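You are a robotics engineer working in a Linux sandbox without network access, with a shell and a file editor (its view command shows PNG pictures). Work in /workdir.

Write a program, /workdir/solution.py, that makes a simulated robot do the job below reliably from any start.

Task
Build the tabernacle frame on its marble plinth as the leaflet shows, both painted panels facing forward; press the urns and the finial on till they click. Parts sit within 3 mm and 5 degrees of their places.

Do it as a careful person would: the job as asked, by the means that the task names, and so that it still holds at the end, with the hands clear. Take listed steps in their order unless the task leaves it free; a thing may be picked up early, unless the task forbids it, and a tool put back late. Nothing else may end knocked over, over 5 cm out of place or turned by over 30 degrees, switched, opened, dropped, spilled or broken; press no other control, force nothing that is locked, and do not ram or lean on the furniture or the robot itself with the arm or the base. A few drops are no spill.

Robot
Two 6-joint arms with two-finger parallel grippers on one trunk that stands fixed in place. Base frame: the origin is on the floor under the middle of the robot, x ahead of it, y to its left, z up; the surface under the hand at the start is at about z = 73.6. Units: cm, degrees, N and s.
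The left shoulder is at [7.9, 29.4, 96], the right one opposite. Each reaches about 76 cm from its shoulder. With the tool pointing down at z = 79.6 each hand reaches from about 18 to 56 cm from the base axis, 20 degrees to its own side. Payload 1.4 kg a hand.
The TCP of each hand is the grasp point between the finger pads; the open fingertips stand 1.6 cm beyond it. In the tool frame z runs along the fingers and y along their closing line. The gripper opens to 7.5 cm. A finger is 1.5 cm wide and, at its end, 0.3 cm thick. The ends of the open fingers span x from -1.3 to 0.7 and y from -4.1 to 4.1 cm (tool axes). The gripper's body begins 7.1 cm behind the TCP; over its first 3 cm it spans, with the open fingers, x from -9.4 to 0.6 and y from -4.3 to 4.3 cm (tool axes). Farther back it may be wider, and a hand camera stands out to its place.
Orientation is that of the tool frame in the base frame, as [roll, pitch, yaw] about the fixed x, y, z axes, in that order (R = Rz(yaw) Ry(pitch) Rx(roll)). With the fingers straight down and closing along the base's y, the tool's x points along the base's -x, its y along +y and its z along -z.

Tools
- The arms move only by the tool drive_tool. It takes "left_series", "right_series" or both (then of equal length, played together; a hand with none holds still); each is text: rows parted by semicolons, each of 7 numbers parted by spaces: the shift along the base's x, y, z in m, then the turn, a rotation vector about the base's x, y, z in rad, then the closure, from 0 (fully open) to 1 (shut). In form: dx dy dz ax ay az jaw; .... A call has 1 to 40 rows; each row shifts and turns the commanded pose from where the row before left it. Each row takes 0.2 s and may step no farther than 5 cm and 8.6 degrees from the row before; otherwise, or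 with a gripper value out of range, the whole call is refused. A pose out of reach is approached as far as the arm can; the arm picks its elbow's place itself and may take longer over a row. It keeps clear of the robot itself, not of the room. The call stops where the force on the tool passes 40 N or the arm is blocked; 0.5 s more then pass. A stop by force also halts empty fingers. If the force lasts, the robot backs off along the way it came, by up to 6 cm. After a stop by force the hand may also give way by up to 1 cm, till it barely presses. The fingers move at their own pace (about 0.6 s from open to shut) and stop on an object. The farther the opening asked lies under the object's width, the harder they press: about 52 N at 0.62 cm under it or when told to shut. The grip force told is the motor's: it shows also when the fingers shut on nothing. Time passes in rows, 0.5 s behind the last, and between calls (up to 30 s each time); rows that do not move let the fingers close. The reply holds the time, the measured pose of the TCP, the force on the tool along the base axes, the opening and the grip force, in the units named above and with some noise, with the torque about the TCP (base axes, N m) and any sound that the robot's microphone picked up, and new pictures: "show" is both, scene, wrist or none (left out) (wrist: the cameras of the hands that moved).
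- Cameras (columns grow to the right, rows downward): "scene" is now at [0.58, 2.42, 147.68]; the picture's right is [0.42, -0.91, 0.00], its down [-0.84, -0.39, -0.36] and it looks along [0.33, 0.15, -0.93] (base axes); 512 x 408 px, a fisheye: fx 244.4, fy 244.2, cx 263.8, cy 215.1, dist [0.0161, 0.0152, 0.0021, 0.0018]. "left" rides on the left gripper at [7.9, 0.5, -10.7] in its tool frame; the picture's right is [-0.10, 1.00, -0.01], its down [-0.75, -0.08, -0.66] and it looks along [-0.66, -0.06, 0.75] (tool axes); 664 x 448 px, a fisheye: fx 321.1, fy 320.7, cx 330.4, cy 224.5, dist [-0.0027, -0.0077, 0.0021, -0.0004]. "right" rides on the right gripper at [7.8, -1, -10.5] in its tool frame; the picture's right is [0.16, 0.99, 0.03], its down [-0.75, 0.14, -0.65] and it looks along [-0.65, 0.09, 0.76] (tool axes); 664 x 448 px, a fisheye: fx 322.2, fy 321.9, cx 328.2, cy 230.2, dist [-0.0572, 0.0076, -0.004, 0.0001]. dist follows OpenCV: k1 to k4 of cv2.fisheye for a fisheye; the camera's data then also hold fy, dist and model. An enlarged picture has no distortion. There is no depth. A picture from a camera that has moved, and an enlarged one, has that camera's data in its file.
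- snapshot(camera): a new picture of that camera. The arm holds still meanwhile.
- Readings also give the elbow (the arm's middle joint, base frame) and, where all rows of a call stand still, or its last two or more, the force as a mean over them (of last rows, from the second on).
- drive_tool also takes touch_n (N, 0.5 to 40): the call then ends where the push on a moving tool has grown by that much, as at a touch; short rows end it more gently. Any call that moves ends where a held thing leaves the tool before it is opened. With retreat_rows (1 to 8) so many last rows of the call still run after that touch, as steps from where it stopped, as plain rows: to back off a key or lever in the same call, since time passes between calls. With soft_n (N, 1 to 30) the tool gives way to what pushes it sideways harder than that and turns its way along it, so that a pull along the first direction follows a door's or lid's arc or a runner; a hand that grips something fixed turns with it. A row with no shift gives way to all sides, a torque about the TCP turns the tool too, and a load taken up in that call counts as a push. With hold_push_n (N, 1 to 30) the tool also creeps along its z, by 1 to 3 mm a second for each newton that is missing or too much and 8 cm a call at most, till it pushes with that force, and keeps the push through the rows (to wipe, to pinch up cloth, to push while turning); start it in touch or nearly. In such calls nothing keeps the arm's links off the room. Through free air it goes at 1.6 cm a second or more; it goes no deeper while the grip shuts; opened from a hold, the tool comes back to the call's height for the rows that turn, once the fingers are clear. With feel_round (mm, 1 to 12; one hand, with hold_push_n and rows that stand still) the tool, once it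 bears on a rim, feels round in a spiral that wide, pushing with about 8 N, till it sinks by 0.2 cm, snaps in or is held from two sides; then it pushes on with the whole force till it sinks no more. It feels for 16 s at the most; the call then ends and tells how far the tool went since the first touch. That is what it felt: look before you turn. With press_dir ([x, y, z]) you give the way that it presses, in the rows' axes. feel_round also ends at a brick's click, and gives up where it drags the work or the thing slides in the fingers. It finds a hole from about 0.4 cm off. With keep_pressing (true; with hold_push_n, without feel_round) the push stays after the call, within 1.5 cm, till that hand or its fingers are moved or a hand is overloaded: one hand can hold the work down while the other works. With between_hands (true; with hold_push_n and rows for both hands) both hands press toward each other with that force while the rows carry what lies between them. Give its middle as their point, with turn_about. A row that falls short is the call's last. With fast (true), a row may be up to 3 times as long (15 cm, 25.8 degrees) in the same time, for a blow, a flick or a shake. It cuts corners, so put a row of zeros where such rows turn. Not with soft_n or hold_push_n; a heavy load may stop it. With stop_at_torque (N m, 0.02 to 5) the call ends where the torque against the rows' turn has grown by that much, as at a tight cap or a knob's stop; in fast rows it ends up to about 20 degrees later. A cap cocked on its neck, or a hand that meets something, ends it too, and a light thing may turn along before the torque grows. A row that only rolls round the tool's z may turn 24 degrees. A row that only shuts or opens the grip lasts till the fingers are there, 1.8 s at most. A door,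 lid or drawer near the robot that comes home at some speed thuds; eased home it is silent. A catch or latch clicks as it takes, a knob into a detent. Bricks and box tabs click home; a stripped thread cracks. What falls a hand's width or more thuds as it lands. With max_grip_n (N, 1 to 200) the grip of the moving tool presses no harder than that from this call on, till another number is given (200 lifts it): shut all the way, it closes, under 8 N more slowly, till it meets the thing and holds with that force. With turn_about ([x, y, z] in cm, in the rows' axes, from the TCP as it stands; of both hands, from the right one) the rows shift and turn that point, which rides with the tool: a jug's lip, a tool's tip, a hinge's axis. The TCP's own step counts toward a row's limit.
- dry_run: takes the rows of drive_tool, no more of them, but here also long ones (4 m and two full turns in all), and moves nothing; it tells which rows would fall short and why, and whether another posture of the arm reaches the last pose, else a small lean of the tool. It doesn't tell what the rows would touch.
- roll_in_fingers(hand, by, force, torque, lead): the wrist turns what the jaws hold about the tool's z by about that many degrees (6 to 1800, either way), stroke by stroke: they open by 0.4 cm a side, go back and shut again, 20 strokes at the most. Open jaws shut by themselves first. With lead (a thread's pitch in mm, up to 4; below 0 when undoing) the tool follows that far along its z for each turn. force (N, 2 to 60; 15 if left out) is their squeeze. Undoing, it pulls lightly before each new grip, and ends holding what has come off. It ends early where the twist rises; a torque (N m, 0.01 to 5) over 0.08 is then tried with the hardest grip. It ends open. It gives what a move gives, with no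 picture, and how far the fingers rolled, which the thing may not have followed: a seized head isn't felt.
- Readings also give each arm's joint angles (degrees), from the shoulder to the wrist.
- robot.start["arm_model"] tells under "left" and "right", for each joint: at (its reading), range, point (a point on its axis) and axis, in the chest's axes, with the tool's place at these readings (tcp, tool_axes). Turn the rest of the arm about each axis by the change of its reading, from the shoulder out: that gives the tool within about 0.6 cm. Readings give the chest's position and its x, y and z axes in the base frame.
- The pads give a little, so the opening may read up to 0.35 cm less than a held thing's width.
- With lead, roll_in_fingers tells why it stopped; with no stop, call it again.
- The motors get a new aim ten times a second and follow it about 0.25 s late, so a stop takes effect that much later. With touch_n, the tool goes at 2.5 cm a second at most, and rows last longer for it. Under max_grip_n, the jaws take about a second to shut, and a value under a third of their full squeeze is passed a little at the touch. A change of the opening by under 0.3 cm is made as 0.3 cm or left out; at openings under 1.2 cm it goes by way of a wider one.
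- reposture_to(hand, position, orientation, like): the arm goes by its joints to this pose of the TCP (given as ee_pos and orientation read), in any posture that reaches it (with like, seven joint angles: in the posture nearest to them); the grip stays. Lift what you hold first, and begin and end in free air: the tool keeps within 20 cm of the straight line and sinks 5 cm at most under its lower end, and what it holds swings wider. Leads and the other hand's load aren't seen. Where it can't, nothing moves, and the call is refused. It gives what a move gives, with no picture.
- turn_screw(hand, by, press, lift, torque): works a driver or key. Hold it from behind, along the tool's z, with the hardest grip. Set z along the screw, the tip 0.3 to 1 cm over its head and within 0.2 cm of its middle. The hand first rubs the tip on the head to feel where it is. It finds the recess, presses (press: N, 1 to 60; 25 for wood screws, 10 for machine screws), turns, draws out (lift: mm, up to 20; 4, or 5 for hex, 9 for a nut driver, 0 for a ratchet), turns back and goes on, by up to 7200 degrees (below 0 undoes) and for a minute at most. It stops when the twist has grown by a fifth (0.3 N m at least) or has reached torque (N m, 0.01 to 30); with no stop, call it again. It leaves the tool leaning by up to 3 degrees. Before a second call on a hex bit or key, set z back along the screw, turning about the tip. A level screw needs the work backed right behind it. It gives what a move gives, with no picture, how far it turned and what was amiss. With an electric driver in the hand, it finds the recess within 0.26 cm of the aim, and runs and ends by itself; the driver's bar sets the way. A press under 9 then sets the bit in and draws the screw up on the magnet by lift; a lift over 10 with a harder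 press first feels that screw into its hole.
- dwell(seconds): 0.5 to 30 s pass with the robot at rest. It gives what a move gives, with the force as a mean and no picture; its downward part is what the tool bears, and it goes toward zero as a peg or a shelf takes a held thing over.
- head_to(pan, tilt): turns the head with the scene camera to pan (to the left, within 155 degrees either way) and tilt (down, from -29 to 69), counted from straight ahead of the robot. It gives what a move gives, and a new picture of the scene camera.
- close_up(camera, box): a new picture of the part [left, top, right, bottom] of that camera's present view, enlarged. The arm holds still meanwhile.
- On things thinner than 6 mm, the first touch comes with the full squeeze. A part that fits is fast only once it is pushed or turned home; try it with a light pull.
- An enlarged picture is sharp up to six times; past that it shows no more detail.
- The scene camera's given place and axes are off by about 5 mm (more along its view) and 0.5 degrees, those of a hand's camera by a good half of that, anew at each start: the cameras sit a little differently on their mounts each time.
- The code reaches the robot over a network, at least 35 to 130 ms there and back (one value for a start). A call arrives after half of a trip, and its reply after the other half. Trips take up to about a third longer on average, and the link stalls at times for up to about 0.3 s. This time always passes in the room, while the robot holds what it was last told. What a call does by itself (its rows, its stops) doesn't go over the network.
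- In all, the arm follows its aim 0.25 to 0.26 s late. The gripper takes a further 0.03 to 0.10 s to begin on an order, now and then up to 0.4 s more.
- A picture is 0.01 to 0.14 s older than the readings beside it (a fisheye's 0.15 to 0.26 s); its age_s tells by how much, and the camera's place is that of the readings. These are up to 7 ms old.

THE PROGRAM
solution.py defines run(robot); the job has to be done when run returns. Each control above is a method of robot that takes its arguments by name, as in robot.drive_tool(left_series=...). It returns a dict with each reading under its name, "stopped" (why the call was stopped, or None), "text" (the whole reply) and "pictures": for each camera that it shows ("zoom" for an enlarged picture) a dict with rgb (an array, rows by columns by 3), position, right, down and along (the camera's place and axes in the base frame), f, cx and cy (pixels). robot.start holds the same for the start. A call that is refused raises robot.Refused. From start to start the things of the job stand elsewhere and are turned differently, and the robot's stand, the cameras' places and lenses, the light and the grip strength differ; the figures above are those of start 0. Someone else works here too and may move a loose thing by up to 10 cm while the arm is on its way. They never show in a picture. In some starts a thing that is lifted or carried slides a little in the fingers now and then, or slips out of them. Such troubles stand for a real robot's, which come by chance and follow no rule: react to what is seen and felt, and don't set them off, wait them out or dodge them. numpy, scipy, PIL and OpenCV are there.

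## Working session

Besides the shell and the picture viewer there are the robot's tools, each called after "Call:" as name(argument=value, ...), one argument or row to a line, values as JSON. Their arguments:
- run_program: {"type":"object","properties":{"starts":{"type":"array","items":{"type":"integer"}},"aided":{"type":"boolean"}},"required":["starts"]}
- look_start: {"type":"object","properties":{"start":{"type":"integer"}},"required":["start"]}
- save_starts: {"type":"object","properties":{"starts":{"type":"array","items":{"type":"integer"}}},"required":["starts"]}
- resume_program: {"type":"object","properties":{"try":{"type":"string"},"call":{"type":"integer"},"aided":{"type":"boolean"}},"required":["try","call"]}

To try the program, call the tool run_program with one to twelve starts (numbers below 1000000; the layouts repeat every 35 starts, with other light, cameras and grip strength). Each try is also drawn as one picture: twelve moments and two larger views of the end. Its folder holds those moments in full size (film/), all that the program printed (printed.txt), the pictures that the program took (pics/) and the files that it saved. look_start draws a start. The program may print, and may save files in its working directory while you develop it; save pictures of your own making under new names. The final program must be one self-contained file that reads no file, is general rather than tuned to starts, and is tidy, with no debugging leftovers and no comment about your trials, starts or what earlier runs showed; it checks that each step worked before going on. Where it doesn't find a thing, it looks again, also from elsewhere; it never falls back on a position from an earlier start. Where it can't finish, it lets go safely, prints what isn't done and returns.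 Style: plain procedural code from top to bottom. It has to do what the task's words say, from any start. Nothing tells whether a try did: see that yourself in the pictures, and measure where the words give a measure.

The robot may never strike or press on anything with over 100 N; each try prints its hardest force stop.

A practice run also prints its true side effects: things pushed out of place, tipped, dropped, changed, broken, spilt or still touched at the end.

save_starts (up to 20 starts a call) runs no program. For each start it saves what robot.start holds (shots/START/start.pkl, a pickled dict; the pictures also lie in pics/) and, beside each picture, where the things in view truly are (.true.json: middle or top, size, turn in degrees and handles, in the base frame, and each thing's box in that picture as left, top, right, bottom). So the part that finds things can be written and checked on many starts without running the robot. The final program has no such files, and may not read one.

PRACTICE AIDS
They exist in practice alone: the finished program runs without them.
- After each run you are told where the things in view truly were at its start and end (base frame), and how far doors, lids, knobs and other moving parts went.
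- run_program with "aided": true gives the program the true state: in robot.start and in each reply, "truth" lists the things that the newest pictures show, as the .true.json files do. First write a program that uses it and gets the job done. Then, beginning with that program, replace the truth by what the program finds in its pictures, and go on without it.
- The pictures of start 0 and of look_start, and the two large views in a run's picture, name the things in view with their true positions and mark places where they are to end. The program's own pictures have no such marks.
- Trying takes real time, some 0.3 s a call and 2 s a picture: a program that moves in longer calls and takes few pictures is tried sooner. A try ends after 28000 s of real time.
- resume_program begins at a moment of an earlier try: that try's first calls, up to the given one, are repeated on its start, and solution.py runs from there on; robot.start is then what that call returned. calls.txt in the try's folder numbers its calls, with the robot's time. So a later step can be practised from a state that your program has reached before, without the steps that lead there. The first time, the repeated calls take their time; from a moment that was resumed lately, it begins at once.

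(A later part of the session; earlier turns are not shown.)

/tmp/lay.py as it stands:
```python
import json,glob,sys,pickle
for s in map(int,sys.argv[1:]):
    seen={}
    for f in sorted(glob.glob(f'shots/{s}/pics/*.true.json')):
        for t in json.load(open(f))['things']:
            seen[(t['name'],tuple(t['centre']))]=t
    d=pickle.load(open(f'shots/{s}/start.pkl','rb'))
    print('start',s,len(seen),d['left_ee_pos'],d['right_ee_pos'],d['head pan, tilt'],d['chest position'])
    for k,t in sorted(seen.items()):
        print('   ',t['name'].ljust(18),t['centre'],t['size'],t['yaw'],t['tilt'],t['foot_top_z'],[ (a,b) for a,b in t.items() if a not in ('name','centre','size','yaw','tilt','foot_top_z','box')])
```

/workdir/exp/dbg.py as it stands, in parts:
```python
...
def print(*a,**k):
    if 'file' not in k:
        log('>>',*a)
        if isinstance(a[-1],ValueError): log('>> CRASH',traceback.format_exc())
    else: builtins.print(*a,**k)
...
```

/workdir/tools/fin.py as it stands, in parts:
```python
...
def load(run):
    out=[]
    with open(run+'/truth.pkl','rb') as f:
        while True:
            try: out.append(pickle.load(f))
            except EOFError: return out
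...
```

```bash
cd /workdir && cat src/65_move.py src/70_look.py
```

```text
# ---------------------------------------------------------------- moving

PARKED = np.array([16.0, -35, 75, 50, 90, 0])
CM_PER_DEGREE = np.array([0.8, 0.8, 0.7, 0.4, 0.3, 0.2])


class Setback(Exception):
    """A step did not work; the message says why."""


def other_arm(world, arm):
    return without(world['arms'], arm)[0]


def present_balls(arm):
    return arm_balls(arm, arm['joints'], arm['width'])


def robot_balls(world):
    return np.vstack([present_balls(arm) for arm in world['arms']])


def obstacles(world, *ignored):
    return without(blockers(world) + world['room'] + world['ghosts'], *ignored)


def arm_gaps(arm, balls, things, most):
    """The distance of each ball beyond the shoulder from the things; the camera's also from its own arm."""
    found = gaps(balls[:, 3:], things, most)
    to_camera = length(balls[:, :15, :3] - balls[:, -1:, :3]) - balls[:, :15, 3] - balls[:, -1:, 3]
    found[:, -1] = np.minimum(found[:, -1], to_camera.min(1))
    return found


def clearance(world, arm, joints, most):
    held = arm['held']
    balls = arm_balls(arm, joints, max(arm['width'], arm['opening']))
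    if held:
        points = np.vstack([held['shape']['edges'][::5, :3], held['shape']['skin'][::13, :3]])
        load = placed_balls(true_links(arm, joints)[-1] @ held['in_hand'], table(points, 0.1))
        balls = np.concatenate([balls[:, :-1], load, balls[:, -1:]], 1)
    return np.minimum(arm_gaps(arm, balls, obstacles(world, held), most).min(1),
                      ball_gaps(balls, present_balls(other_arm(world, arm)), most + 2).min(1) - 2)


def waypoints(world, arm, ends):
    """Joint angles that a path might pass: back and up from its ends, then at random ever wider around it."""
    tools, chance, count = true_links(arm, ends)[-1], world['chance'], 500
    retreats = np.vstack([shift(up * Z) @ tools @ shift(-back * Z) for back in (0, 3, 7, 13) for up in (0, 3, 7, 13)])
    scattered = ends[0] + np.clip(chance.uniform(-0.3, 1.3, (count, 1)), 0, 1) * (ends[1] - ends[0])
    scattered += chance.normal(size=(count, 6)) * np.linspace(2, 25, count)[:, None] / np.sqrt(CM_PER_DEGREE)
    joints = np.clip(np.vstack([joints_for(arm, retreats[2:])[0], scattered]),
                     np.maximum(arm['limits'][:, 0] + 3, [-90, -90, arm['crook'] + 25, -90, 20, -180]),
                     np.minimum(arm['limits'][:, 1] - 3, [120, 120, 170, 81, 160, 180]))
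    return joints[wrist_reach(arm, joints) > 7]


def joint_distances(first, second):
    return cdist(np.atleast_2d(first) * CM_PER_DEGREE, np.atleast_2d(second) * CM_PER_DEGREE)


def joint_line(a, b):
    return np.linspace(a, b, int(joint_distances(a, b)[0, 0] / 1.2) + 3)


def shortest_path(world, arm, nodes, free):
    """A short way from the first node to the second that is free throughout and keeps the hand low."""
    heights = link_poses(arm, nodes)[-1][:, 2, 3] - world['mat']['pose'][2, 3]
    costs, checked = (joint_distances(nodes, nodes) + 5) * (1 + np.add.outer(heights, heights) / 100), set()
    for _ in range(len(nodes)):
        total, before = dijkstra(costs, indices=0, return_predecessors=True)
        if np.isinf(total[1]):
            break
        route = [1]
        while route[0]:
            route.insert(0, before[route[0]])
        for a, b in (pair for pair in zip(route, route[1:]) if pair not in checked):
            if not free(joint_line(nodes[a], nodes[b])).all():
                costs[a, b] = costs[b, a] = 0
                break
            checked.add((a, b))
        else:
            return list(nodes[route])
    return None


def winding_path(ends, nodes, free):
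    """Any free way between the ends, found by growing a tree of routes from each toward the nodes."""
    trees = [[[end]] for end in ends]

    def grow(tree, node):
        route = tree[joint_distances([route[-1] for route in tree], node).argmin()]
        line = joint_line(route[-1], node)
        count = np.append(free(line), False).argmin()
        tree.append(route + [node if count == len(line) else line[count * 2 // 3]])
        return count == len(line)

    for node, side in itertools.product(nodes, (0, 1)):
        grow(trees[side], node)
        if grow(trees[1 - side], trees[side][-1][-1]):
            route, kept = trees[0][-1] + trees[1][-1][-2::-1], [0]
            while kept[-1] < len(route) - 1:
                kept.append(max(k for k in range(kept[-1] + 1, len(route))
                                if k == kept[-1] + 1 or free(joint_line(route[kept[-1]], route[k])).all()))
            return [route[k] for k in kept]
    return None


def plan_path(world, arm, goal, wanted):
    """Joint angles that lead to the goal, with the wanted margin to everything or as much of it as can be had."""
    ends = np.array([arm['joints'], goal])
    at_ends = clearance(world, arm, ends, wanted + 1) - 0.15
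    for margin in (wanted, 1.8, 1, 0.4):

        def free(joints):
            needed = (at_ends + margin / 15 * joint_distances(joints, ends)).min(1)
            return clearance(world, arm, joints, margin + 0.1) >= np.minimum(needed, margin)

        nodes = waypoints(world, arm, ends)
        nodes = nodes[free(nodes)]
        path = shortest_path(world, arm, np.vstack([ends, nodes[:120]]), free) or winding_path(ends, nodes, free)
        if path:
            return path
    raise Setback('no clear way for the %s arm' % arm['name'])


def wrist_reach(arm, joints):
    links = link_poses(arm, joints)
    return dot(links[4][..., :3, 3] - arm['foot'], links[0][..., :3, 0])


def between(start, end, shares):
    offset, twist = (end - start)[:3, 3], turn_between(start, end)
    return [shift(share * offset) @ turn(share * twist, start[:3, 3]) @ start for share in shares]


def short_steps(start, end):
    """The way between two readings, in steps that one row may take."""
    count = int(max(length((end - start)[:3, 3]) / 4.9, length(turn_between(start, end)) / 8.5)) + 1
    poses = between(start, end, np.linspace(0, 1, count + 1))
    return list(zip(poses, poses[1:]))


def series(steps, opening):
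    rows = [[*(b - a)[:3, 3] / 100, *np.radians(turn_between(a, b)), 1 - opening / FULL_OPENING] for a, b in steps]
    return '; '.join(' '.join('%.6f' % value for value in row) for row in rows)


def drive(world, arm, readings, touching=False, **options):
    """Command the arm so that, unhindered, it would give these readings.

    The arm's aim is the reading that its command stands for; after a move in free air that is the actual one.
    """
    robot = world['robot']
    steps = [step for a, b in zip([arm['aim'], *readings], readings) for step in short_steps(a, b)]
    for some in (steps[first:first + 40] for first in range(0, len(steps), 40)):
        try:
            reply = robot.drive_tool(**{arm['name'] + '_series': series(some, arm['opening'])}, **options)
        except robot.Refused as why:
            raise Setback('a move of the %s arm was refused: %s' % (arm['name'], why))
        for each in world['arms']:
            read_arm(each, reply)
        sound = re.search('heard:.*(snap|click|pop)', reply['text'])
        if sound and arm['pressed']:
            arm['pressed']['clicked'] = sound[1] != 'pop'
        world['unsure'] |= bool(re.search('heard:.*thud', reply['text']))
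        end, cut_short = some[-1][1], reply['stopped'] or 'out of reach' in reply['text']
        astray = not touching and length((end - arm['read'])[:3, 3]) > (2 if cut_short else 4.5)
        arm['aim'] = end if (touching or astray) and not cut_short else arm['read']
        if reply['stopped'] or astray:
            raise Setback('the %s arm was %s' % (arm['name'], reply['stopped'] or 'held up'))


def eased(readings_at, stride, paces=np.ones(9)):
    """Readings along a way given as a function of 0 to 1, with a gentle start and end; paces below 1 slow it."""
    marks = np.linspace(0, 1, len(paces))
    rough = readings_at(marks)
    rows = np.cumsum([0] + [max(length((b - a)[:3, 3]) / stride, length(turn_between(a, b)) / 7, 1e-6) / pace
                            for a, b, pace in zip(rough, rough[1:], np.minimum(paces[1:], paces[:-1]))])
    time = np.linspace(0, 1, int(1.5 * rows[-1]) + 3)[1:]
    return list(readings_at(np.interp(time * time * (3 - 2 * time), rows / rows[-1], marks)))


def follow(world, arm, path):
    """Move by the joints; as they lag unevenly, go slowly where things are near."""
    readings = []
    for a, b in zip(path, path[1:]):
        paces = np.maximum(clearance(world, arm, joint_line(a, b), 6) / 6, 0.33) if 'room' in world else np.ones(9)
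        readings += eased(lambda shares: link_poses(arm, a + shares[:, None] * (b - a))[-1],
                          3 if arm['held'] else 4.4, paces)
    drive(world, arm, readings + readings[-1:])


def travel(world, arm, goal, margin=3):
    arm['trim'] = np.eye(4)
    if np.abs(goal - arm['joints']).max() > 1.5:
        follow(world, arm, plan_path(world, arm, goal, margin))


def travel_to(world, arm, tool):
    arm['trim'] = np.eye(4)
    travel(world, arm, joints_for(arm, tool)[0])


def park(world, arm):
    if np.abs(PARKED - arm['joints']).max() > 6:
        travel(world, arm, PARKED)


def readings_for(arm, tools):
    joints, room = joints_for(arm, np.array([tool_pose(arm), *tools]))
    if room[1:].min() < min(room[0], 0) - 2:
        raise Setback('the %s arm cannot reach that far' % arm['name'])
    return link_poses(arm, joints[1:] + arm['joints'] - joints[0])[-1]


def glide(world, arm, tool, stride=1.5, touching=False):
    """Move the tool on a straight line."""
    start, end = arm['aim'], readings_for(arm, [tool])[0]
    drive(world, arm, eased(lambda shares: between(start, end, shares), stride) + [end, end], touching)


def home_in(world, arm, tool, within):
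    """Go to a nearby pose, and make up for what the joints' friction leaves."""
    misses = [(tool - tool_pose(arm))[:3, 3]]
    while length(misses[-1]) > within and len(misses) < (5 if length(misses[-1]) > 0.5 else 4):
        glide(world, arm, tool)
        misses.append((tool - tool_pose(arm))[:3, 3])
        before, after = length(misses[-2]), misses[-1] @ unit(misses[-2])
        if len(misses) > 2 and min(before, after) > max(0.8, 0.6 * before):
            arm['aim'] = shift(sum(misses[1:])) @ arm['aim']
            glide(world, arm, tool_pose(arm))
            raise Setback('the %s hand is held up' % arm['name'])


def swoop(world, arm, tool, aside):
    """Rise to one side, then come straight down to a pose; from there the tool goes on downward without swerving."""
    across, roll = unit(np.cross(Z, tool[:3, 3] - arm['foot'])), -2 * arm['side'] * np.sign(arm['joints'][5] - 45)
    top = shift(2 * Z + aside + np.copysign(0.6, across @ aside + 1e-6) * across) @ tool @ turn(roll * Z)
    rising = [shift(aside + height * Z) @ tool for height in (0.3, 1)]
    sinking = [shift(height * Z + np.clip(height - 0.45, 0, 0.8) * aside) @ tool
               for height in (2, 1.7, 1.3, 0.9, 0.55, 0.3, 0.1, 0, 0)]
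    drive(world, arm, readings_for(arm, rising + [top, top] + sinking))


def wiggle(world, arm, tool):
    """Shake the tool about a pose in a narrowing spiral."""
    offsets = np.linspace(0.5, 0, 13)[:, None] * np.resize(compass(4), (13, 3))
    drive(world, arm, readings_for(arm, [shift(offset) @ tool for offset in [*offsets, 0 * Z]]), touching=True)


def set_opening(world, arm, opening, **options):
    arm['opening'] = float(np.clip(opening, 0, FULL_OPENING))
    drive(world, arm, [arm['aim']] * 3, **options)

# ---------------------------------------------------------------- looking

DOWN = turn(180 * Y)
ATTITUDES = np.array([turn(-tilt * Y) @ turn(swing * X) @ DOWN @ turn(roll * Z) for tilt in range(-15, 91, 15)
                      for swing in range(-50, 51, 25) for roll in range(-100, 101, 25)])


def enlarged(world, name, view, points, least=20):
    """A picture of the square that holds these points in a camera's view."""
    pixels = project(view, points)
    half = min(max(np.ptp(pixels, axis=0).max() / 2, least), view['size'].min() / 2 - 1)
    centre = np.clip((pixels.min(0) + pixels.max(0)) / 2, half, view['size'] - half)
    box = [int(v) for v in (*(centre - half), *(centre + half))]
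    return world['robot'].close_up(camera=name, box=box)['pictures']['zoom']


def survey(world, level):
    """The whole work top, in enlarged pictures of the scene camera."""
    spots = [(30, y) for y in (58, 29, 4, -20, -45)] + [(66, y) for y in (56, 23, -8, -40)]
    tiles = [enlarged(world, 'scene', world['overview'], [(*spot, level)], 55) for spot in spots]
    return make_view(mosaic(tiles), world['scene'], robot_balls(world))


def landmarks(world, *ignored):
    return without(world['parts'] + [world['mat'], world['racks']], *ignored, *(arm['held'] for arm in world['arms']))


def screens(world, arm):
    """What hides things from a hand's camera; the held part is taken wider, lest its edges pass for theirs."""
    return [dict(thing, halo=0.2) if thing is arm['held'] else thing for thing in blockers(world)]


def without_fingers(balls):
    return balls[balls[:, 3] > FINGER[:, 3].max()]


def glance(world, part, things):
    """An enlarged view of a part from the scene camera, in a list that is empty if the part is hidden."""
    camera, balls, middle = dict(world['scene']), without_fingers(robot_balls(world)), middle_of(part)
    if seen_contour(dict(world['overview'], balls=balls), part, things)[2].sum() < 20:
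        return []
    around = middle + (part['shape']['radius'] + 3) * compass(4) @ camera['pose'][:3, :3].T
    view = make_view(mosaic([enlarged(world, 'scene', world['overview'], around, 35)], 1200), camera, balls)
    fit([view], landmarks(world, part), things, [freedom([camera], middle, 0.1, 0.1)], (0.15, 0.1, 0.07, 0.04))
    return [view]


def locate_hand(world, arm, picture, ignored=()):
    """Find where a hand's camera truly was, from the known things in its picture, and learn from that."""
    arm['trim'] = np.eye(4)
    joints = solve_joints(arm, camera_pose(picture) @ inverse(arm['mount']))[0]
    expected = true_links(arm, joints)[-1] @ true_mount(arm)
    camera = {'grey': arm['grey']}
    view, own_balls = make_view(picture, camera), arm_balls(arm, joints, arm['width'])
    targets, things = landmarks(world, *ignored), screens(world, arm)

    def put_camera(at):
        camera['pose'] = at
        view['balls'] = np.vstack([placed_balls(at @ inverse(expected), own_balls),
                                   present_balls(other_arm(world, arm))])

    least_doubt, tried = max(1.2 * 0.6 ** len(arm['sightings']), 0.2), [(0.55, expected, np.eye(6))]
    for doubt, swings in ((least_doubt, (9, 3) if least_doubt > 0.2 else ()), (0.6, ()), (0.8, (5, 2))):
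        put_camera(expected)
        for degrees in swings:
            swing_into_line(view, targets, things, degrees * doubt)
            put_camera(camera['pose'])
        free = freedom([camera], eye_of(view), 1.5 * doubt, 3 * doubt)
        spreads = np.geomspace(1.5 * doubt, 0.05, 10 if doubt > 0.2 else 6)
        certainty = inverse(fit([view], targets, things, [free], spreads)) - 0.999 * np.eye(6)
        noise = 4 * free['basis'] @ inverse(certainty) @ free['basis'].T
        matched, shown = agreement([view], targets, things)
        tried.append((matched * (shown > 100) - 0.03 * (doubt != least_doubt), camera['pose'], noise))
        if best(tried)[0] > 0.72:
            break
    view['matched'], seen, noise = best(tried)
    model_noise = np.diag(np.repeat([0.6, 0.016], 3) * least_doubt) ** 2
    belief = model_noise @ inverse(model_noise + noise)
    step = belief @ np.append((seen - expected)[:3, 3], np.radians(turn_between(expected, seen)))
    put_camera(shift(step[:3]) @ turn(np.degrees(step[3:]), expected[:3, 3]) @ expected)
    view['play'] = np.linalg.cholesky(belief @ noise)
    if seen is not expected:
        weight = inverse(np.linalg.cholesky(noise + np.diag(np.repeat([0.04, 0.0015], 3) ** 2)))
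        arm['sightings'].append({'pose': seen, 'joints': joints, 'weight': weight})
        calibrate(arm)
    return view


def camera_freedom(view, *riders):
    """The play that is left in the pose of a hand's camera."""
    return {'members': [view['camera'], *riders], 'centre': eye_of(view), 'basis': view['play']}


def look(world, arm, ignored=()):
    """A view from a hand; afterwards the hand's pose agrees with it."""
    picture = world['robot'].snapshot(camera=arm['name'])['pictures'][arm['name']]
    view = locate_hand(world, arm, picture, ignored)
    arm['read'] = camera_pose(picture) @ inverse(arm['mount'])
    arm['joints'] = solve_joints(arm, arm['read'])[0]
    trim_to(arm, view['camera'])
    return view


def trim_to(arm, camera):
    arm['trim'] = camera['pose'] @ inverse(tool_pose(arm) @ true_mount(arm)) @ arm['trim']
    carry_along(arm)


def viewpoint(world, arm, points, distances, cost, margin=2.0, ignored=()):
    """The cheapest joint angles from which the hand's camera shows the points, with that cost."""
    centre, mount = points.mean(0), true_mount(arm)
    tools = shift(centre) @ turn(heading(centre - arm['foot']) * Z) @ ATTITUDES
    tools = np.vstack([tools @ shift(-moved(mount, far * unit(Z - 0.3 * Y))) for far in distances])
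    joints, room = joints_for(arm, tools)
    usable = (room > 8) & (wrist_reach(arm, joints) > 10)
    joints, eyes = joints[usable], (tools[usable] @ mount)[:, :3, 3]
    costs, found = cost(joints, eyes), [(np.inf, None)]
    for k in np.argsort(costs):
        if costs[k] > found[-1][0]:
            break
        balls = np.vstack([arm_balls(arm, joints[k], arm['width']), present_balls(other_arm(world, arm))])
        total = costs[k] + 10 * hidden(eyes[k], points, without(blockers(world), *ignored), balls).mean()
        if total < found[-1][0] and clearance(world, arm, joints[[k]], margin + 1) > margin:
            found.append((total, joints[k]))
    return found[-1]


def learn_arm(world, arm):
    """Look at the parts from several unlike postures, to learn how the arm differs from its readings."""
    for _ in range(12):
        if len(arm['sightings']) >= 7:
            return
        middles = np.array([middle_of(part) for part in world['parts']])
        known = np.array([s['joints'] for s in arm['sightings']] + [arm['joints']])
        step = 45 + 20 * len(arm['sightings'])

        def novelty(joints, eyes):
            return np.abs(cdist(joints * [2, 1, 1, 1, 1, 0.6], known * [2, 1, 1, 1, 1, 0.6]).min(1) - step) / 10

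        spots = moved(world['mat']['pose'], [(x, -10, 3) for x in (-28, -10, 10, 28)])
        spots = [spot for spot in spots if (length(middles - spot) < 22).sum() > 2]
        cost, joints = min((viewpoint(world, arm, spot[None], (26, 33, 40), novelty, 3.5) for spot in spots),
                           key=lambda entry: entry[0])
        if joints is None:
            break
        travel(world, arm, joints, 3.5)
        look(world, arm)
    raise Setback('the %s hand cannot find its bearings' % arm['name'])


def learn_scale(world):
    """The pictures leave the size of the world open; the arms' known lengths settle it."""
    eye = world['scene']['pose'][:3, 3]

    def misses(values):
        grown = [[dict(s, pose=shift(values[0] * (s['pose'][:3, 3] - eye)) @ s['pose']) for s in arm['sightings']]
                 for arm in world['arms']]
        return np.concatenate([values[:1] / 0.02, *map(misfits, world['arms'], values[1:].reshape(2, -1), grown)])

    for arm in world['arms']:
        arm['trim'] = np.eye(4)
    guess = np.concatenate([[0], *(arm['errors'] for arm in world['arms'])])
    rescale(world, 1 + least_squares(misses, guess, x_scale='jac', ftol=1e-4).x[0])
    for arm in world['arms']:
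        calibrate(arm)
```

```bash
cd /workdir && cat src/82_stock.py src/60_arm.py src/62_body.py
```

```text
# ---------------------------------------------------------------- keeping track of the parts

CLOSE_FIT = (0.3, 0.2, 0.15, 0.1, 0.06, 0.04)
ROUGH_LEVEL = 74.5


def frame_parts(world):
    return [part for part in world['parts'] if 'seat' in part]


def the_plinth(world):
    """The plinth, with its front taken to be the long side that is nearer to the robot."""
    for plinth in loose_parts(world, 'plinth'):
        plinth['seat'] = ('plinth', 0, 0, 0)
        if plinth['pose'][:3, 1] @ world['rearward'] < 0:
            plinth['pose'] = plinth['pose'] @ turn(180 * Z)
        world['rearward'] = plinth['pose'][:3, 1]
    return next(part for part in world['parts'] if part['kind'] == 'plinth')


def seat_pose(world, seat):
    return the_plinth(world)['pose'] @ shift(world['scale'] * (seat[1] * X + seat[2] * Z))


def see_frame(world, view, things, spreads=CLOSE_FIT[2:]):
    """Refit what is built so far as one; tells whether the view bears it out."""
    frame = frame_parts(world)
    free = freedom(frame, middle_of(the_plinth(world)), [spreads[0], spreads[0], 0.001], [0.01, 0.01, 4 * spreads[0]])
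    fit([view], frame, things, [free], spreads)
    matched, shown = agreement([view], frame, things)
    return matched > 0.5 or shown < 100


def still_there(world, view, part):
    """Refit a loose part, widely only where that fits clearly better; tells whether the view bears it out."""
    before, tried = part['pose'], []
    for doubt, handicap in ((0.2, 0), (1, 0.1)):
        part['pose'] = before
        fit([view], [part], blockers(world), [resting_freedom(world, part, doubt)], CLOSE_FIT)
        matched, shown = agreement([view], [part], blockers(world))
        tried.append((matched - handicap, shown, part['pose']))
    matched, shown, part['pose'] = best(tried)
    if likeness(world, [view], part, without(blockers(world), part)) > 0.4 or (matched > 0.75 and shown > 15):
        return True
    part['pose'] = before
    return False


def forget(world, part):
    world['parts'], world['ghosts'] = without(world['parts'], part), world['ghosts'] + [part]


def forget_gone(world, view, parts):
    """Forget those of the parts that a view shows not to be there, but keep clear of their places for a while."""
    for part in sorted(parts, key=lambda part: length(middle_of(part) - eye_of(view))):
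        matched, shown = agreement([view], [part], blockers(world))
        if shown > 25 and matched < 0.55 and not still_there(world, view, part):
            forget(world, part)


def follow_mat(world, view):
    """Should the mat have slid, move all that is on it along."""
    mat, things = world['mat'], blockers(world)
    trial = dict(mat)
    fit([view], [trial], without(things, mat), [freedom([trial], mat['pose'][:3, 3], [3, 3, 0.001], [0.001, 0.001, 4])],
        np.geomspace(2.5, 0.05, 14))
    if agreement([view], [trial], without(things, mat))[0] > agreement([view], [mat], without(things, mat))[0] + 0.1:
        move_along(world['parts'] + [mat, world['racks'], world['easel']], trial['pose'] @ inverse(mat['pose']))


def take_stock(world):
    """With the arms out of the way, forget the parts that are not where they were, and find them anew."""
    for arm in world['arms']:
        park(world, arm)
    view = survey(world, world['mat']['pose'][2, 3])
    follow_mat(world, view)
    frame = sorted(frame_parts(world), key=lambda part: part['seat'][2])
    if frame and not see_frame(world, view, blockers(world), CLOSE_FIT):
        for reach, yaws in ((12, range(-90, 90, 4)), (2, range(-4, 5))):
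            slide_into_line(view, frame, without(blockers(world), *frame), reach, yaws)
        see_frame(world, view, blockers(world), CLOSE_FIT)
    forget_gone(world, view, world['parts'])
    world['parts'], world['ghosts'] = loose_parts(world) if 'plinth' in missing_kinds(world) else world['parts'], []
    find_parts(world, view)
    search(world, view)


def search(world, view):
    """Look with the hands for missing parts, first where the scene camera cannot see."""
    spots = moved(world['mat']['pose'], world['scale'] * np.mgrid[-52:53:2, -26:17:2, 1:2].reshape(3, -1).T)
    spots = spots[gaps(table(spots, 0), world['parts'] + world['fixtures'], 2) > 1]
    wanted = np.ones(len(spots))
    wanted[visible(view, spots, blockers(world))] = 0.02
    for _ in range(6):
        if not missing_kinds(world):
            break
        together = cdist(spots, spots) < 7
        group = np.flatnonzero(together[(together @ wanted).argmax()])
        group = group[wanted[group] > wanted[group].max() / 2]

        def slant(joints, eyes):
            return angle(eyes - spots[group].mean(0), Z) / 20 + world['chance'].uniform(0, 1, len(eyes))

        options = [(*viewpoint(world, arm, spots[group], (24, 32), slant, 3), arm) for arm in world['arms']]
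        _, joints, arm = min(options, key=lambda option: option[0])
        wanted[group] *= 0.5
        if joints is not None:
            park(world, other_arm(world, arm))
            travel(world, arm, joints)
            view = look(world, arm)
            find_parts(world, view)
            wanted[visible(view, spots, blockers(world))] *= 0.3


def painted_side(world, view, panel):
    """Above 0 where a view bears out which side of a panel is painted, below 0 where it shows the reverse."""
    paint_maps(world, view)
    votes = 0
    for sense in (1, -1):
        trial = dict(panel, pose=panel['pose'] @ turn(90 * (1 - sense) * Z))
        points, paints = seen_skin(view, trial, blockers(world))
        yellowness = sample(view['tones'], project(view, points[paints != GOLD]))[:, 2] - view['camera']['grey'][1]
        votes += sense * np.clip((0.12 - yellowness) / 0.2, -1, 1).sum()
    return votes


def check_face(world, panel):
    """Look at a panel's face to be sure which side is painted."""
    spot = moved(panel['pose'], 0.85 * panel['shape']['size'][2] * Z)
    points = spot + np.outer((-3, 0, 3), panel['pose'][:3, 0])

    def slant(joints, eyes):
        return world['chance'].uniform(0, 1, len(eyes)) + 8 * (1 - np.abs(unit(eyes - spot) @ panel['pose'][:3, 1]))

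    options = [(*viewpoint(world, arm, points, (22, 30), slant, 3, [panel]), arm) for arm in world['arms']]
    _, joints, arm = min(options, key=lambda option: option[0])
    if joints is not None:
        park(world, other_arm(world, arm))
        travel(world, arm, joints)
        view = look(world, arm)
        votes = painted_side(world, view, panel)
        panel['pose'] = panel['pose'] @ turn(180 * (votes < 0) * Z)
        panel['faced'] = abs(votes) > 15 and still_there(world, view, panel)
    if not panel.get('faced'):
        raise Setback('the painted side of the %s is not clear' % panel['kind'])


def get_bearings(world, pan):
    """With the arms raised, find the mat and the parts, and learn the arms' errors."""
    robot = world['robot']
    picture = robot.head_to(pan=pan, tilt=62)['pictures']['scene']
    world['parts'], world['scene'] = [], {'pose': camera_pose(picture), 'grey': np.zeros(2, np.float32)}
    world['overview'] = make_view(picture, world['scene'])
    view = survey(world, ROUGH_LEVEL)
    if not find_mat(world, view, ROUGH_LEVEL):
        raise Setback('the mat is not in sight')
    find_parts(world, view)
    for arm in world['arms']:
        arm['sightings'] = []
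        locate_hand(world, arm, robot.start['pictures'][arm['name']])
        try:
            learn_arm(world, arm)
        finally:
            park(world, arm)
    learn_scale(world)
    eye = world['arms'][0]['mount'][:3, 3]
    world['grips'] = {kind: grips(kind, world['shapes'][kind], world['scale'], eye) for kind in PINCHES}

# ---------------------------------------------------------------- arms
# An arm's true pose differs from its readings. The model of that difference has 23 numbers: shift and turn
# of the foot, six joint offsets, four sags, shift and turn of the camera's mount, and reach lost at full stretch.
# What the latest picture shows beyond that model is the trim, which holds till the arm travels on.

ERROR_SPREAD = np.repeat([2.5, 1.5, 3.0, 0.4, 0.3, 0.4, 0.5], [3, 3, 6, 4, 3, 3, 1])
STIFFNESS = np.repeat([122, 17.5], 3)  # N cm per degree
FULL_OPENING = 7.5


def make_arm(start, name):
    model = start['arm_model'][name]
    real = length(np.array(model['axis'])) > 0.5
    point, axis, at = (np.array(model[key])[real] for key in ('point', 'axis', 'at'))
    tool_axes = np.array(model['tool_axes'])
    upper, fore = point[2] - point[1], point[3] - point[2]
    drop = point[4] - point[3] - dot(point[4] - point[3], axis[4]) * axis[4]
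    arm = {'name': name, 'side': np.sign(axis[0][2]), 'limits': np.array(model['range'])[real],
           'foot': np.array([*point[0][:2], point[1][2]]) + start['chest position'],
           'links': [length((point[1] - point[0])[:2]), length(upper), length(fore), length(drop)],
           'crook': at[2] - angle(upper, fore), 'tip': tool_axes @ (model['tcp'] - point[3] - drop),
           'errors': 0 * ERROR_SPREAD, 'trim': np.eye(4), 'sightings': [], 'held': None, 'pressed': None,
           'opening': FULL_OPENING, 'grey': np.zeros(2, np.float32)}
    read_arm(arm, start)
    arm['aim'] = arm['read']
    arm['mount'] = inverse(arm['read']) @ camera_pose(start['pictures'][name])
    return arm


def read_arm(arm, reply):
    name = arm['name']
    axes = Rotation.from_euler('xyz', reply[name + '_orientation'], degrees=True).as_matrix()
    arm['read'] = pose(axes, reply[name + '_ee_pos'])
    arm['joints'] = solve_joints(arm, arm['read'])[0]
    arm['width'] = reply[name + '_grip_width']
    arm['force'] = np.array(reply.get(name + '_mean force', reply[name + '_wrist_force']))
    carry_along(arm)


def carry_along(arm):
    if arm['held']:
        arm['held']['pose'] = tool_pose(arm) @ arm['held']['in_hand']


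def hinge(offset, axis, degrees):
    """Poses that shift and then turn about a coordinate axis, one for each angle."""
    matrix = np.tile(shift(offset), np.shape(degrees) + (1, 1))
    i, j = (axis + 1) % 3, (axis + 2) % 3
    matrix[..., i, i] = matrix[..., j, j] = np.cos(np.radians(degrees))
    matrix[..., j, i] = np.sin(np.radians(degrees))
    matrix[..., i, j] = -matrix[..., j, i]
    return matrix


def link_poses(arm, joints):
    """Poses of the six links and of the tool, as the readings would give them."""
    (out, upper, fore, drop), side, q = arm['links'], arm['side'], np.moveaxis(joints, -1, 0)
    steps = [hinge(arm['foot'], 2, side * q[0]), hinge(out * X, 1, q[1]), hinge(upper * Z, 1, q[2] - arm['crook']),
             hinge(fore * Z, 1, q[3] + arm['crook']), hinge(drop * Z, 0, side * (q[4] - 90)),
             hinge(0 * Z, 2, side * q[5]), shift(arm['tip'])]
    return list(itertools.accumulate(steps, np.matmul))


def solve_joints(arm, tools):
    """Joint angles at which the readings give these tool poses, and the cosine of the elbow's bend."""
    (out, upper, fore, drop), side = arm['links'], arm['side']
    x, z = tools[..., :3, 0], tools[..., :3, 2]
    wrist = tools[..., :3, 3] - tools[..., :3, :3] @ arm['tip'] - arm['foot']
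    radial = unit(wrist * [1, 1, 0])
    swing = np.arcsin(np.clip(dot(z, np.cross(Z, radial)), -1, 1))
    pitch = np.pi - np.arctan2(dot(z, radial), -z[..., 2])
    far, high = dot(wrist, radial) - out - drop * np.sin(pitch), wrist[..., 2] - drop * np.cos(pitch)
    stretch = (far ** 2 + high ** 2 - upper ** 2 - fore ** 2) / (2 * upper * fore)
    bend = np.arccos(np.clip(stretch, -1, 1))
    shoulder = np.arctan2(far, high) - np.arctan2(fore * np.sin(bend), upper + fore * np.cos(bend))
    elbow = bend + np.radians(arm['crook'])
    unrolled = radial * np.cos(pitch)[..., None] - Z * np.sin(pitch)[..., None]
    roll = np.arctan2(dot(np.cross(unrolled, x), z), dot(unrolled, x))
    joints = [side * np.radians(heading(radial)), shoulder, elbow, pitch - shoulder - elbow,
              np.pi / 2 - side * swing, side * roll]
    return np.degrees(np.stack(joints, -1)), stretch


def joint_errors(arm, joints, errors):
    links = link_poses(arm, joints)
    weight = links[5][..., :3, 3] + 4 * links[5][..., :3, 2]
    wrong = np.zeros(np.shape(joints)) + errors[6:12]
    for k, axis, lever in ((1, 1, 30), (2, 1, 30), (3, 1, 12), (4, 0, 12)):
        torque = np.cross(weight - links[k][..., :3, 3], -Z)
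        wrong[..., k] += errors[11 + k] * dot(torque, links[k][..., :3, axis]) / lever
    return wrong


def foot_error(arm, errors):
    return arm['trim'] @ shift(errors[:3]) @ turn(errors[3:6], arm['foot'])


def least_bend(joints, errors):
    """A foot that seems to stand forward lends a straight arm no reach: the elbow seems to keep this much bend."""
    lost = (0.48 * errors[9] + errors[22]) * np.cos(np.radians(joints[..., 0]))
    return 22.6 * np.sqrt(np.maximum(lost, 1e-6))


def with_bend(arm, joints, bend):
    return joints + np.multiply.outer(bend + arm['crook'] - joints[..., 2], [0, -0.5, 1, -0.5, 0, 0])


def true_links(arm, joints, errors=None):
    errors = arm['errors'] if errors is None else errors
    foot, least = foot_error(arm, errors), least_bend(joints, errors)
    bend = np.maximum(joints[..., 2] - arm['crook'], least / np.sqrt(2))
    seeming = with_bend(arm, joints, np.hypot(bend, least ** 2 / bend / 2))
    return [foot @ link for link in link_poses(arm, seeming + joint_errors(arm, joints, errors))]


def true_mount(arm, errors=None):
    errors = arm['errors'] if errors is None else errors
    return arm['mount'] @ shift(errors[16:19]) @ turn(errors[19:22])


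def tool_pose(arm):
    return true_links(arm, arm['joints'])[-1]


def joints_for(arm, tools):
    """Joint readings that truly put the tool at these poses, and the degrees left to the nearest limit."""
    joints, stretch = solve_joints(arm, inverse(foot_error(arm, arm['errors'])) @ tools)
    joints = joints - joint_errors(arm, joints - arm['errors'][6:12], arm['errors'])
    seeming, least = np.maximum(joints[..., 2] - arm['crook'], 0), least_bend(joints, arm['errors'])
    spare = np.sqrt(np.maximum(seeming ** 2 - least ** 2, 0))
    joints = with_bend(arm, joints, (np.hypot(seeming, least) + spare) / 2)
    room = np.minimum(joints - arm['limits'][:, 0], arm['limits'][:, 1] - joints).min(-1)
    return joints, np.where(stretch < 1, np.minimum(room, spare - 8), -90)


def overdrive(arm, joints, points, force=-Z):
    """Degrees by which the joints' command must lead for a point of the hand to exert a force."""
    torques = [dot(np.cross(points - link[..., :3, 3], force), link[..., :3, axis]) * (1 if axis == 1 else arm['side'])
               for link, axis in zip(true_links(arm, joints), (2, 1, 1, 1, 0, 2))]
    return np.stack(torques, -1) / STIFFNESS


def misfits(arm, errors, sightings):
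    """How far the model's camera poses lie from those that the pictures gave, in units of their noise.

    Sightings from much the same posture count as one.
    """
    seen, joints, weights = (np.array([s[key] for s in sightings]) for key in ('pose', 'joints', 'weight'))
    model = true_links(arm, joints, errors)[-1] @ true_mount(arm, errors)
    turns = Rotation.from_matrix(seen[:, :3, :3] @ model[:, :3, :3].transpose(0, 2, 1)).as_rotvec()
    misses = np.einsum('nij,nj->ni', weights, np.hstack([seen[:, :3, 3] - model[:, :3, 3], turns]))
    discount = (1 + dot(misses, misses) / 16) ** 0.3 * np.sqrt((cdist(joints, joints) < 12).sum(1))
    return np.append(misses / discount[:, None], errors / ERROR_SPREAD)


def calibrate(arm):
    arm['trim'] = np.eye(4)
    arm['errors'] = least_squares(lambda errors: misfits(arm, errors, arm['sightings']), arm['errors'],
                                  x_scale=ERROR_SPREAD, ftol=1e-3).x

# ---------------------------------------------------------------- clearance
# The arms are covered with balls (x, y, z, radius); the fingers' balls are tight, the others generous.

def beads(a, b, radius, count):
    return table(np.linspace(a, b, count), radius)


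def finger_balls():
    rows = []
    for z in (1.52, 1.25, 0.85, 0.35, -0.3, -1.1, -2, -3.2, -4.6, -6):
        low, high, thick = (np.interp(z, FINGER_SECTIONS[:, 0], column) for column in FINGER_SECTIONS.T[1:])
        rows.append(beads((low + thick / 2, thick / 2, z), (high - thick / 2, thick / 2, z), thick / 2, 4))
    return np.vstack(rows)


# Along a finger: z, its range in x, and its thickness.
FINGER_SECTIONS = np.array([(-6, -9.2, 1.1, 3), (-4.8, -8.5, 1.1, 3), (-3.4, -4.4, 1, 2.9), (-2, -3.2, 0.95, 2),
                            (0, -1.6, 0.75, 1.1), (1.7, -0.55, 0.55, 0.3)])
FINGER_SHAPES = {side: shape([piece([np.array([(x, side * y, z) for z, low, high, thick in FINGER_SECTIONS
                                               for x in (low, high) for y in (0, thick)])])]) for side in ENDS}
FINGER = finger_balls()
PALM = np.vstack([beads((-8.2, y, -8), (-0.6, y, -8), 2.1, 4) for y in (-2.8, -0.9, 0.9, 2.8)]
                 + [beads((-7.4, 0, -11.5), (-4.4, 0, -11.5), 3.7, 2)])
LINK_BALLS = [beads(-5 * Z, 0 * Z, 5.5, 2), beads(4 * Z, 26.4 * Z, 5.2, 6), beads((-5.8, 0, 1.4), 25.2 * Z, 4.4, 7),
              np.vstack([beads((-3, 0, 3.5), (-7.5, 0, 7.4), 4, 3)]), beads(-Z, 2 * Z, 3.9, 2)]


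def placed_balls(poses, balls):
    centres = balls[:, :3] @ np.swapaxes(poses[..., :3, :3], -1, -2) + poses[..., None, :3, 3]
    return np.concatenate([centres, np.broadcast_to(balls[:, 3:], centres.shape[:-1] + (1,))], -1)


def hand_balls(arm, opening):
    finger = FINGER + [0, opening / 2, 0, 0]
    camera = moved(arm['mount'], -1.0 * Z)
    return np.vstack([finger, finger * [1, -1, 1, 1], PALM, beads((0, 0, -11.3), camera, 1.1, 6), [[*camera, 2.5]]])


def arm_balls(arm, joints, opening):
    links = true_links(arm, joints)
    return np.concatenate([placed_balls(link, balls) for link, balls in zip(links, LINK_BALLS)]
                          + [placed_balls(links[-1], hand_balls(arm, opening))], -2)


def gaps(balls, things, most):
    """Each ball's distance from the nearest of the things, or the given most if that is less."""
    centres, radii = np.ascontiguousarray(balls.reshape(-1, 4)[:, :3].T), balls[..., 3].ravel()
    found = np.full(len(radii), float(most))
    low, high = centres - radii - most, centres + radii + most
    for thing in things:
        form, corners = thing['shape'], moved(thing['pose'], thing['shape']['corners'])
        overlap = (low < corners.max(0)[:, None]) & (high > corners.min(0)[:, None])
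        near = np.flatnonzero(overlap[0] & overlap[1] & overlap[2])
        local = thing['pose'][:3, :3].T @ (centres[:, near] - thing['pose'][:3, 3:])
        for planes, box in zip(form['planes'], form['boxes'][..., None]) if len(near) else ():
            apart = np.sqrt((np.maximum(np.maximum(box[0] - local, local - box[1]), 0) ** 2).sum(0))
            nearer = np.flatnonzero(apart - radii[near] < found[near])
            by_planes = (planes[:, :3] @ local[:, nearer] + planes[:, 3:]).max(0)
            apart = np.where(by_planes > 0, np.maximum(by_planes, apart[nearer]), by_planes)
            found[near[nearer]] = np.minimum(found[near[nearer]], apart - radii[near[nearer]])
    return found.reshape(balls.shape[:-1])


def ball_gaps(balls, others, most):
    flat = balls.reshape(-1, 4)
    apart, nearest = cKDTree(others[:, :3]).query(flat[:, :3], distance_upper_bound=most + 11)
    return np.minimum(apart - np.append(others[:, 3], 0)[nearest] - flat[:, 3], most).reshape(balls.shape[:-1])
```

```bash
cd /workdir && cat tools/lay.py | head -20; python - <<'E'
import json,glob,numpy as np
for s in range(35):
    fs=glob.glob(f'/workdir/shots/{s}/pics/*scene*.true.json')
    if not fs: print(s,'none');continue
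    T=json.load(open(fs[0]))
    T=T if isinstance(T,list) else T.get('things',T)
    for t in T:
        if 'plinth' in t['name']:
            print(s,{k:v for k,v in t.items() if k in('centre','yaw','middle','turn')})
E
```

```text
import json,glob,sys,pickle,numpy as np,cv2
def things(s):
    seen={}
    for f in sorted(glob.glob(f'/workdir/shots/{s}/pics/*.true.json')):
        for t in json.load(open(f))['things']:
            seen[(t['name'],tuple(t['centre']))]=t
    return list(seen.values())
if __name__=='__main__':
    tiles=[]
    col={'marble plinth':(40,90,40),'blue pedestal':(200,60,30),'column base':(0,170,220),'red column':(30,30,200),'column capital':(0,220,255),'blue apron panel':(200,120,0),'gilt sill':(0,200,200),'landscape panel':(40,80,140),'blue frieze':(255,0,0),'gilt cornice':(0,160,160),'gilt pediment':(0,120,200),'gilt urn':(200,0,200)}
    for s in range(35):
        im=np.full((240,360,3),235,np.uint8)
        P=lambda x,y:(int(200-3*y),int(250-3*x))
        for g in range(20,81,20): cv2.line(im,P(g,-60),P(g,70),(200,200,200))
        for g in range(-40,61,20): cv2.line(im,P(0,g),P(90,g),(200,200,200) if g else (150,150,150))
        for t in things(s):
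            a=np.radians(t['yaw']);R=np.array([[np.cos(a),-np.sin(a)],[np.sin(a),np.cos(a)]])
            c=np.array([[1,1],[1,-1],[-1,-1],[-1,1]])*np.array(t['size'][:2])/2@R.T+t['centre'][:2]
            cv2.fillPoly(im,[np.array([P(*p) for p in c])],col.get(t['name'],(0,0,0)))
        cv2.putText(im,str(s),(3,15),0,.5,(0,0,0))
0 {'centre': [37.2, 19.0, 76.1], 'yaw': 17.0}
1 {'centre': [38.3, 19.8, 76.8], 'yaw': -75.0}
2 {'centre': [36.8, 7.8, 75.9], 'yaw': -148.0}
3 {'centre': [48.9, -3.2, 76.4], 'yaw': 67.0}
4 {'centre': [40.2, 11.0, 77.2], 'yaw': 76.0}
5 {'centre': [39.4, 21.7, 76.5], 'yaw': 148.0}
6 {'centre': [44.6, 10.3, 76.7], 'yaw': 132.0}
7 {'centre': [49.5, -0.4, 75.5], 'yaw': -106.0}
8 {'centre': [48.3, 5.5, 76.7], 'yaw': -79.0}
9 {'centre': [44.2, 8.5, 75.7], 'yaw': -168.0}
10 {'centre': [47.0, 19.6, 77.1], 'yaw': -103.0}
11 {'centre': [38.5, 30.2, 75.8], 'yaw': -167.0}
12 {'centre': [43.3, -8.3, 76.1], 'yaw': -103.0}
13 {'centre': [43.1, 8.9, 77.1], 'yaw': 2.0}
14 {'centre': [41.8, 19.5, 76.7], 'yaw': -50.0}
15 {'centre': [43.2, 15.2, 76.3], 'yaw': -31.0}
16 {'centre': [38.6, 3.8, 76.8], 'yaw': 83.0}
17 {'centre': [46.4, -1.3, 76.5], 'yaw': -64.0}
18 {'centre': [39.7, 6.5, 76.8], 'yaw': -84.0}
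19 {'centre': [28.7, 4.4, 75.8], 'yaw': -87.0}
20 {'centre': [45.4, 15.0, 75.6], 'yaw': -2.0}
21 {'centre': [39.3, 4.0, 76.4], 'yaw': -107.0}
22 {'centre': [39.0, 11.3, 77.2], 'yaw': -84.0}
23 {'centre': [54.4, 8.0, 76.2], 'yaw': -89.0}
24 {'centre': [46.3, 14.6, 76.2], 'yaw': 91.0}
25 {'centre': [49.2, 8.4, 76.7], 'yaw': -113.0}
26 {'centre': [46.1, 19.2, 76.8], 'yaw': -83.0}
27 {'centre': [46.9, 13.5, 76.5], 'yaw': -71.0}
28 {'centre': [43.8, 17.0, 76.1], 'yaw': -108.0}
29 {'centre': [37.8, 16.1, 75.7], 'yaw': -162.0}
30 {'centre': [44.0, 1.4, 76.1], 'yaw': 96.0}
31 {'centre': [47.2, 3.5, 76.3], 'yaw': -103.0}
32 {'centre': [46.8, -5.0, 76.5], 'yaw': -87.0}
33 {'centre': [52.9, 8.4, 76.5], 'yaw': -93.0}
34 {'centre': [37.2, 15.5, 75.4], 'yaw': 110.0}
```

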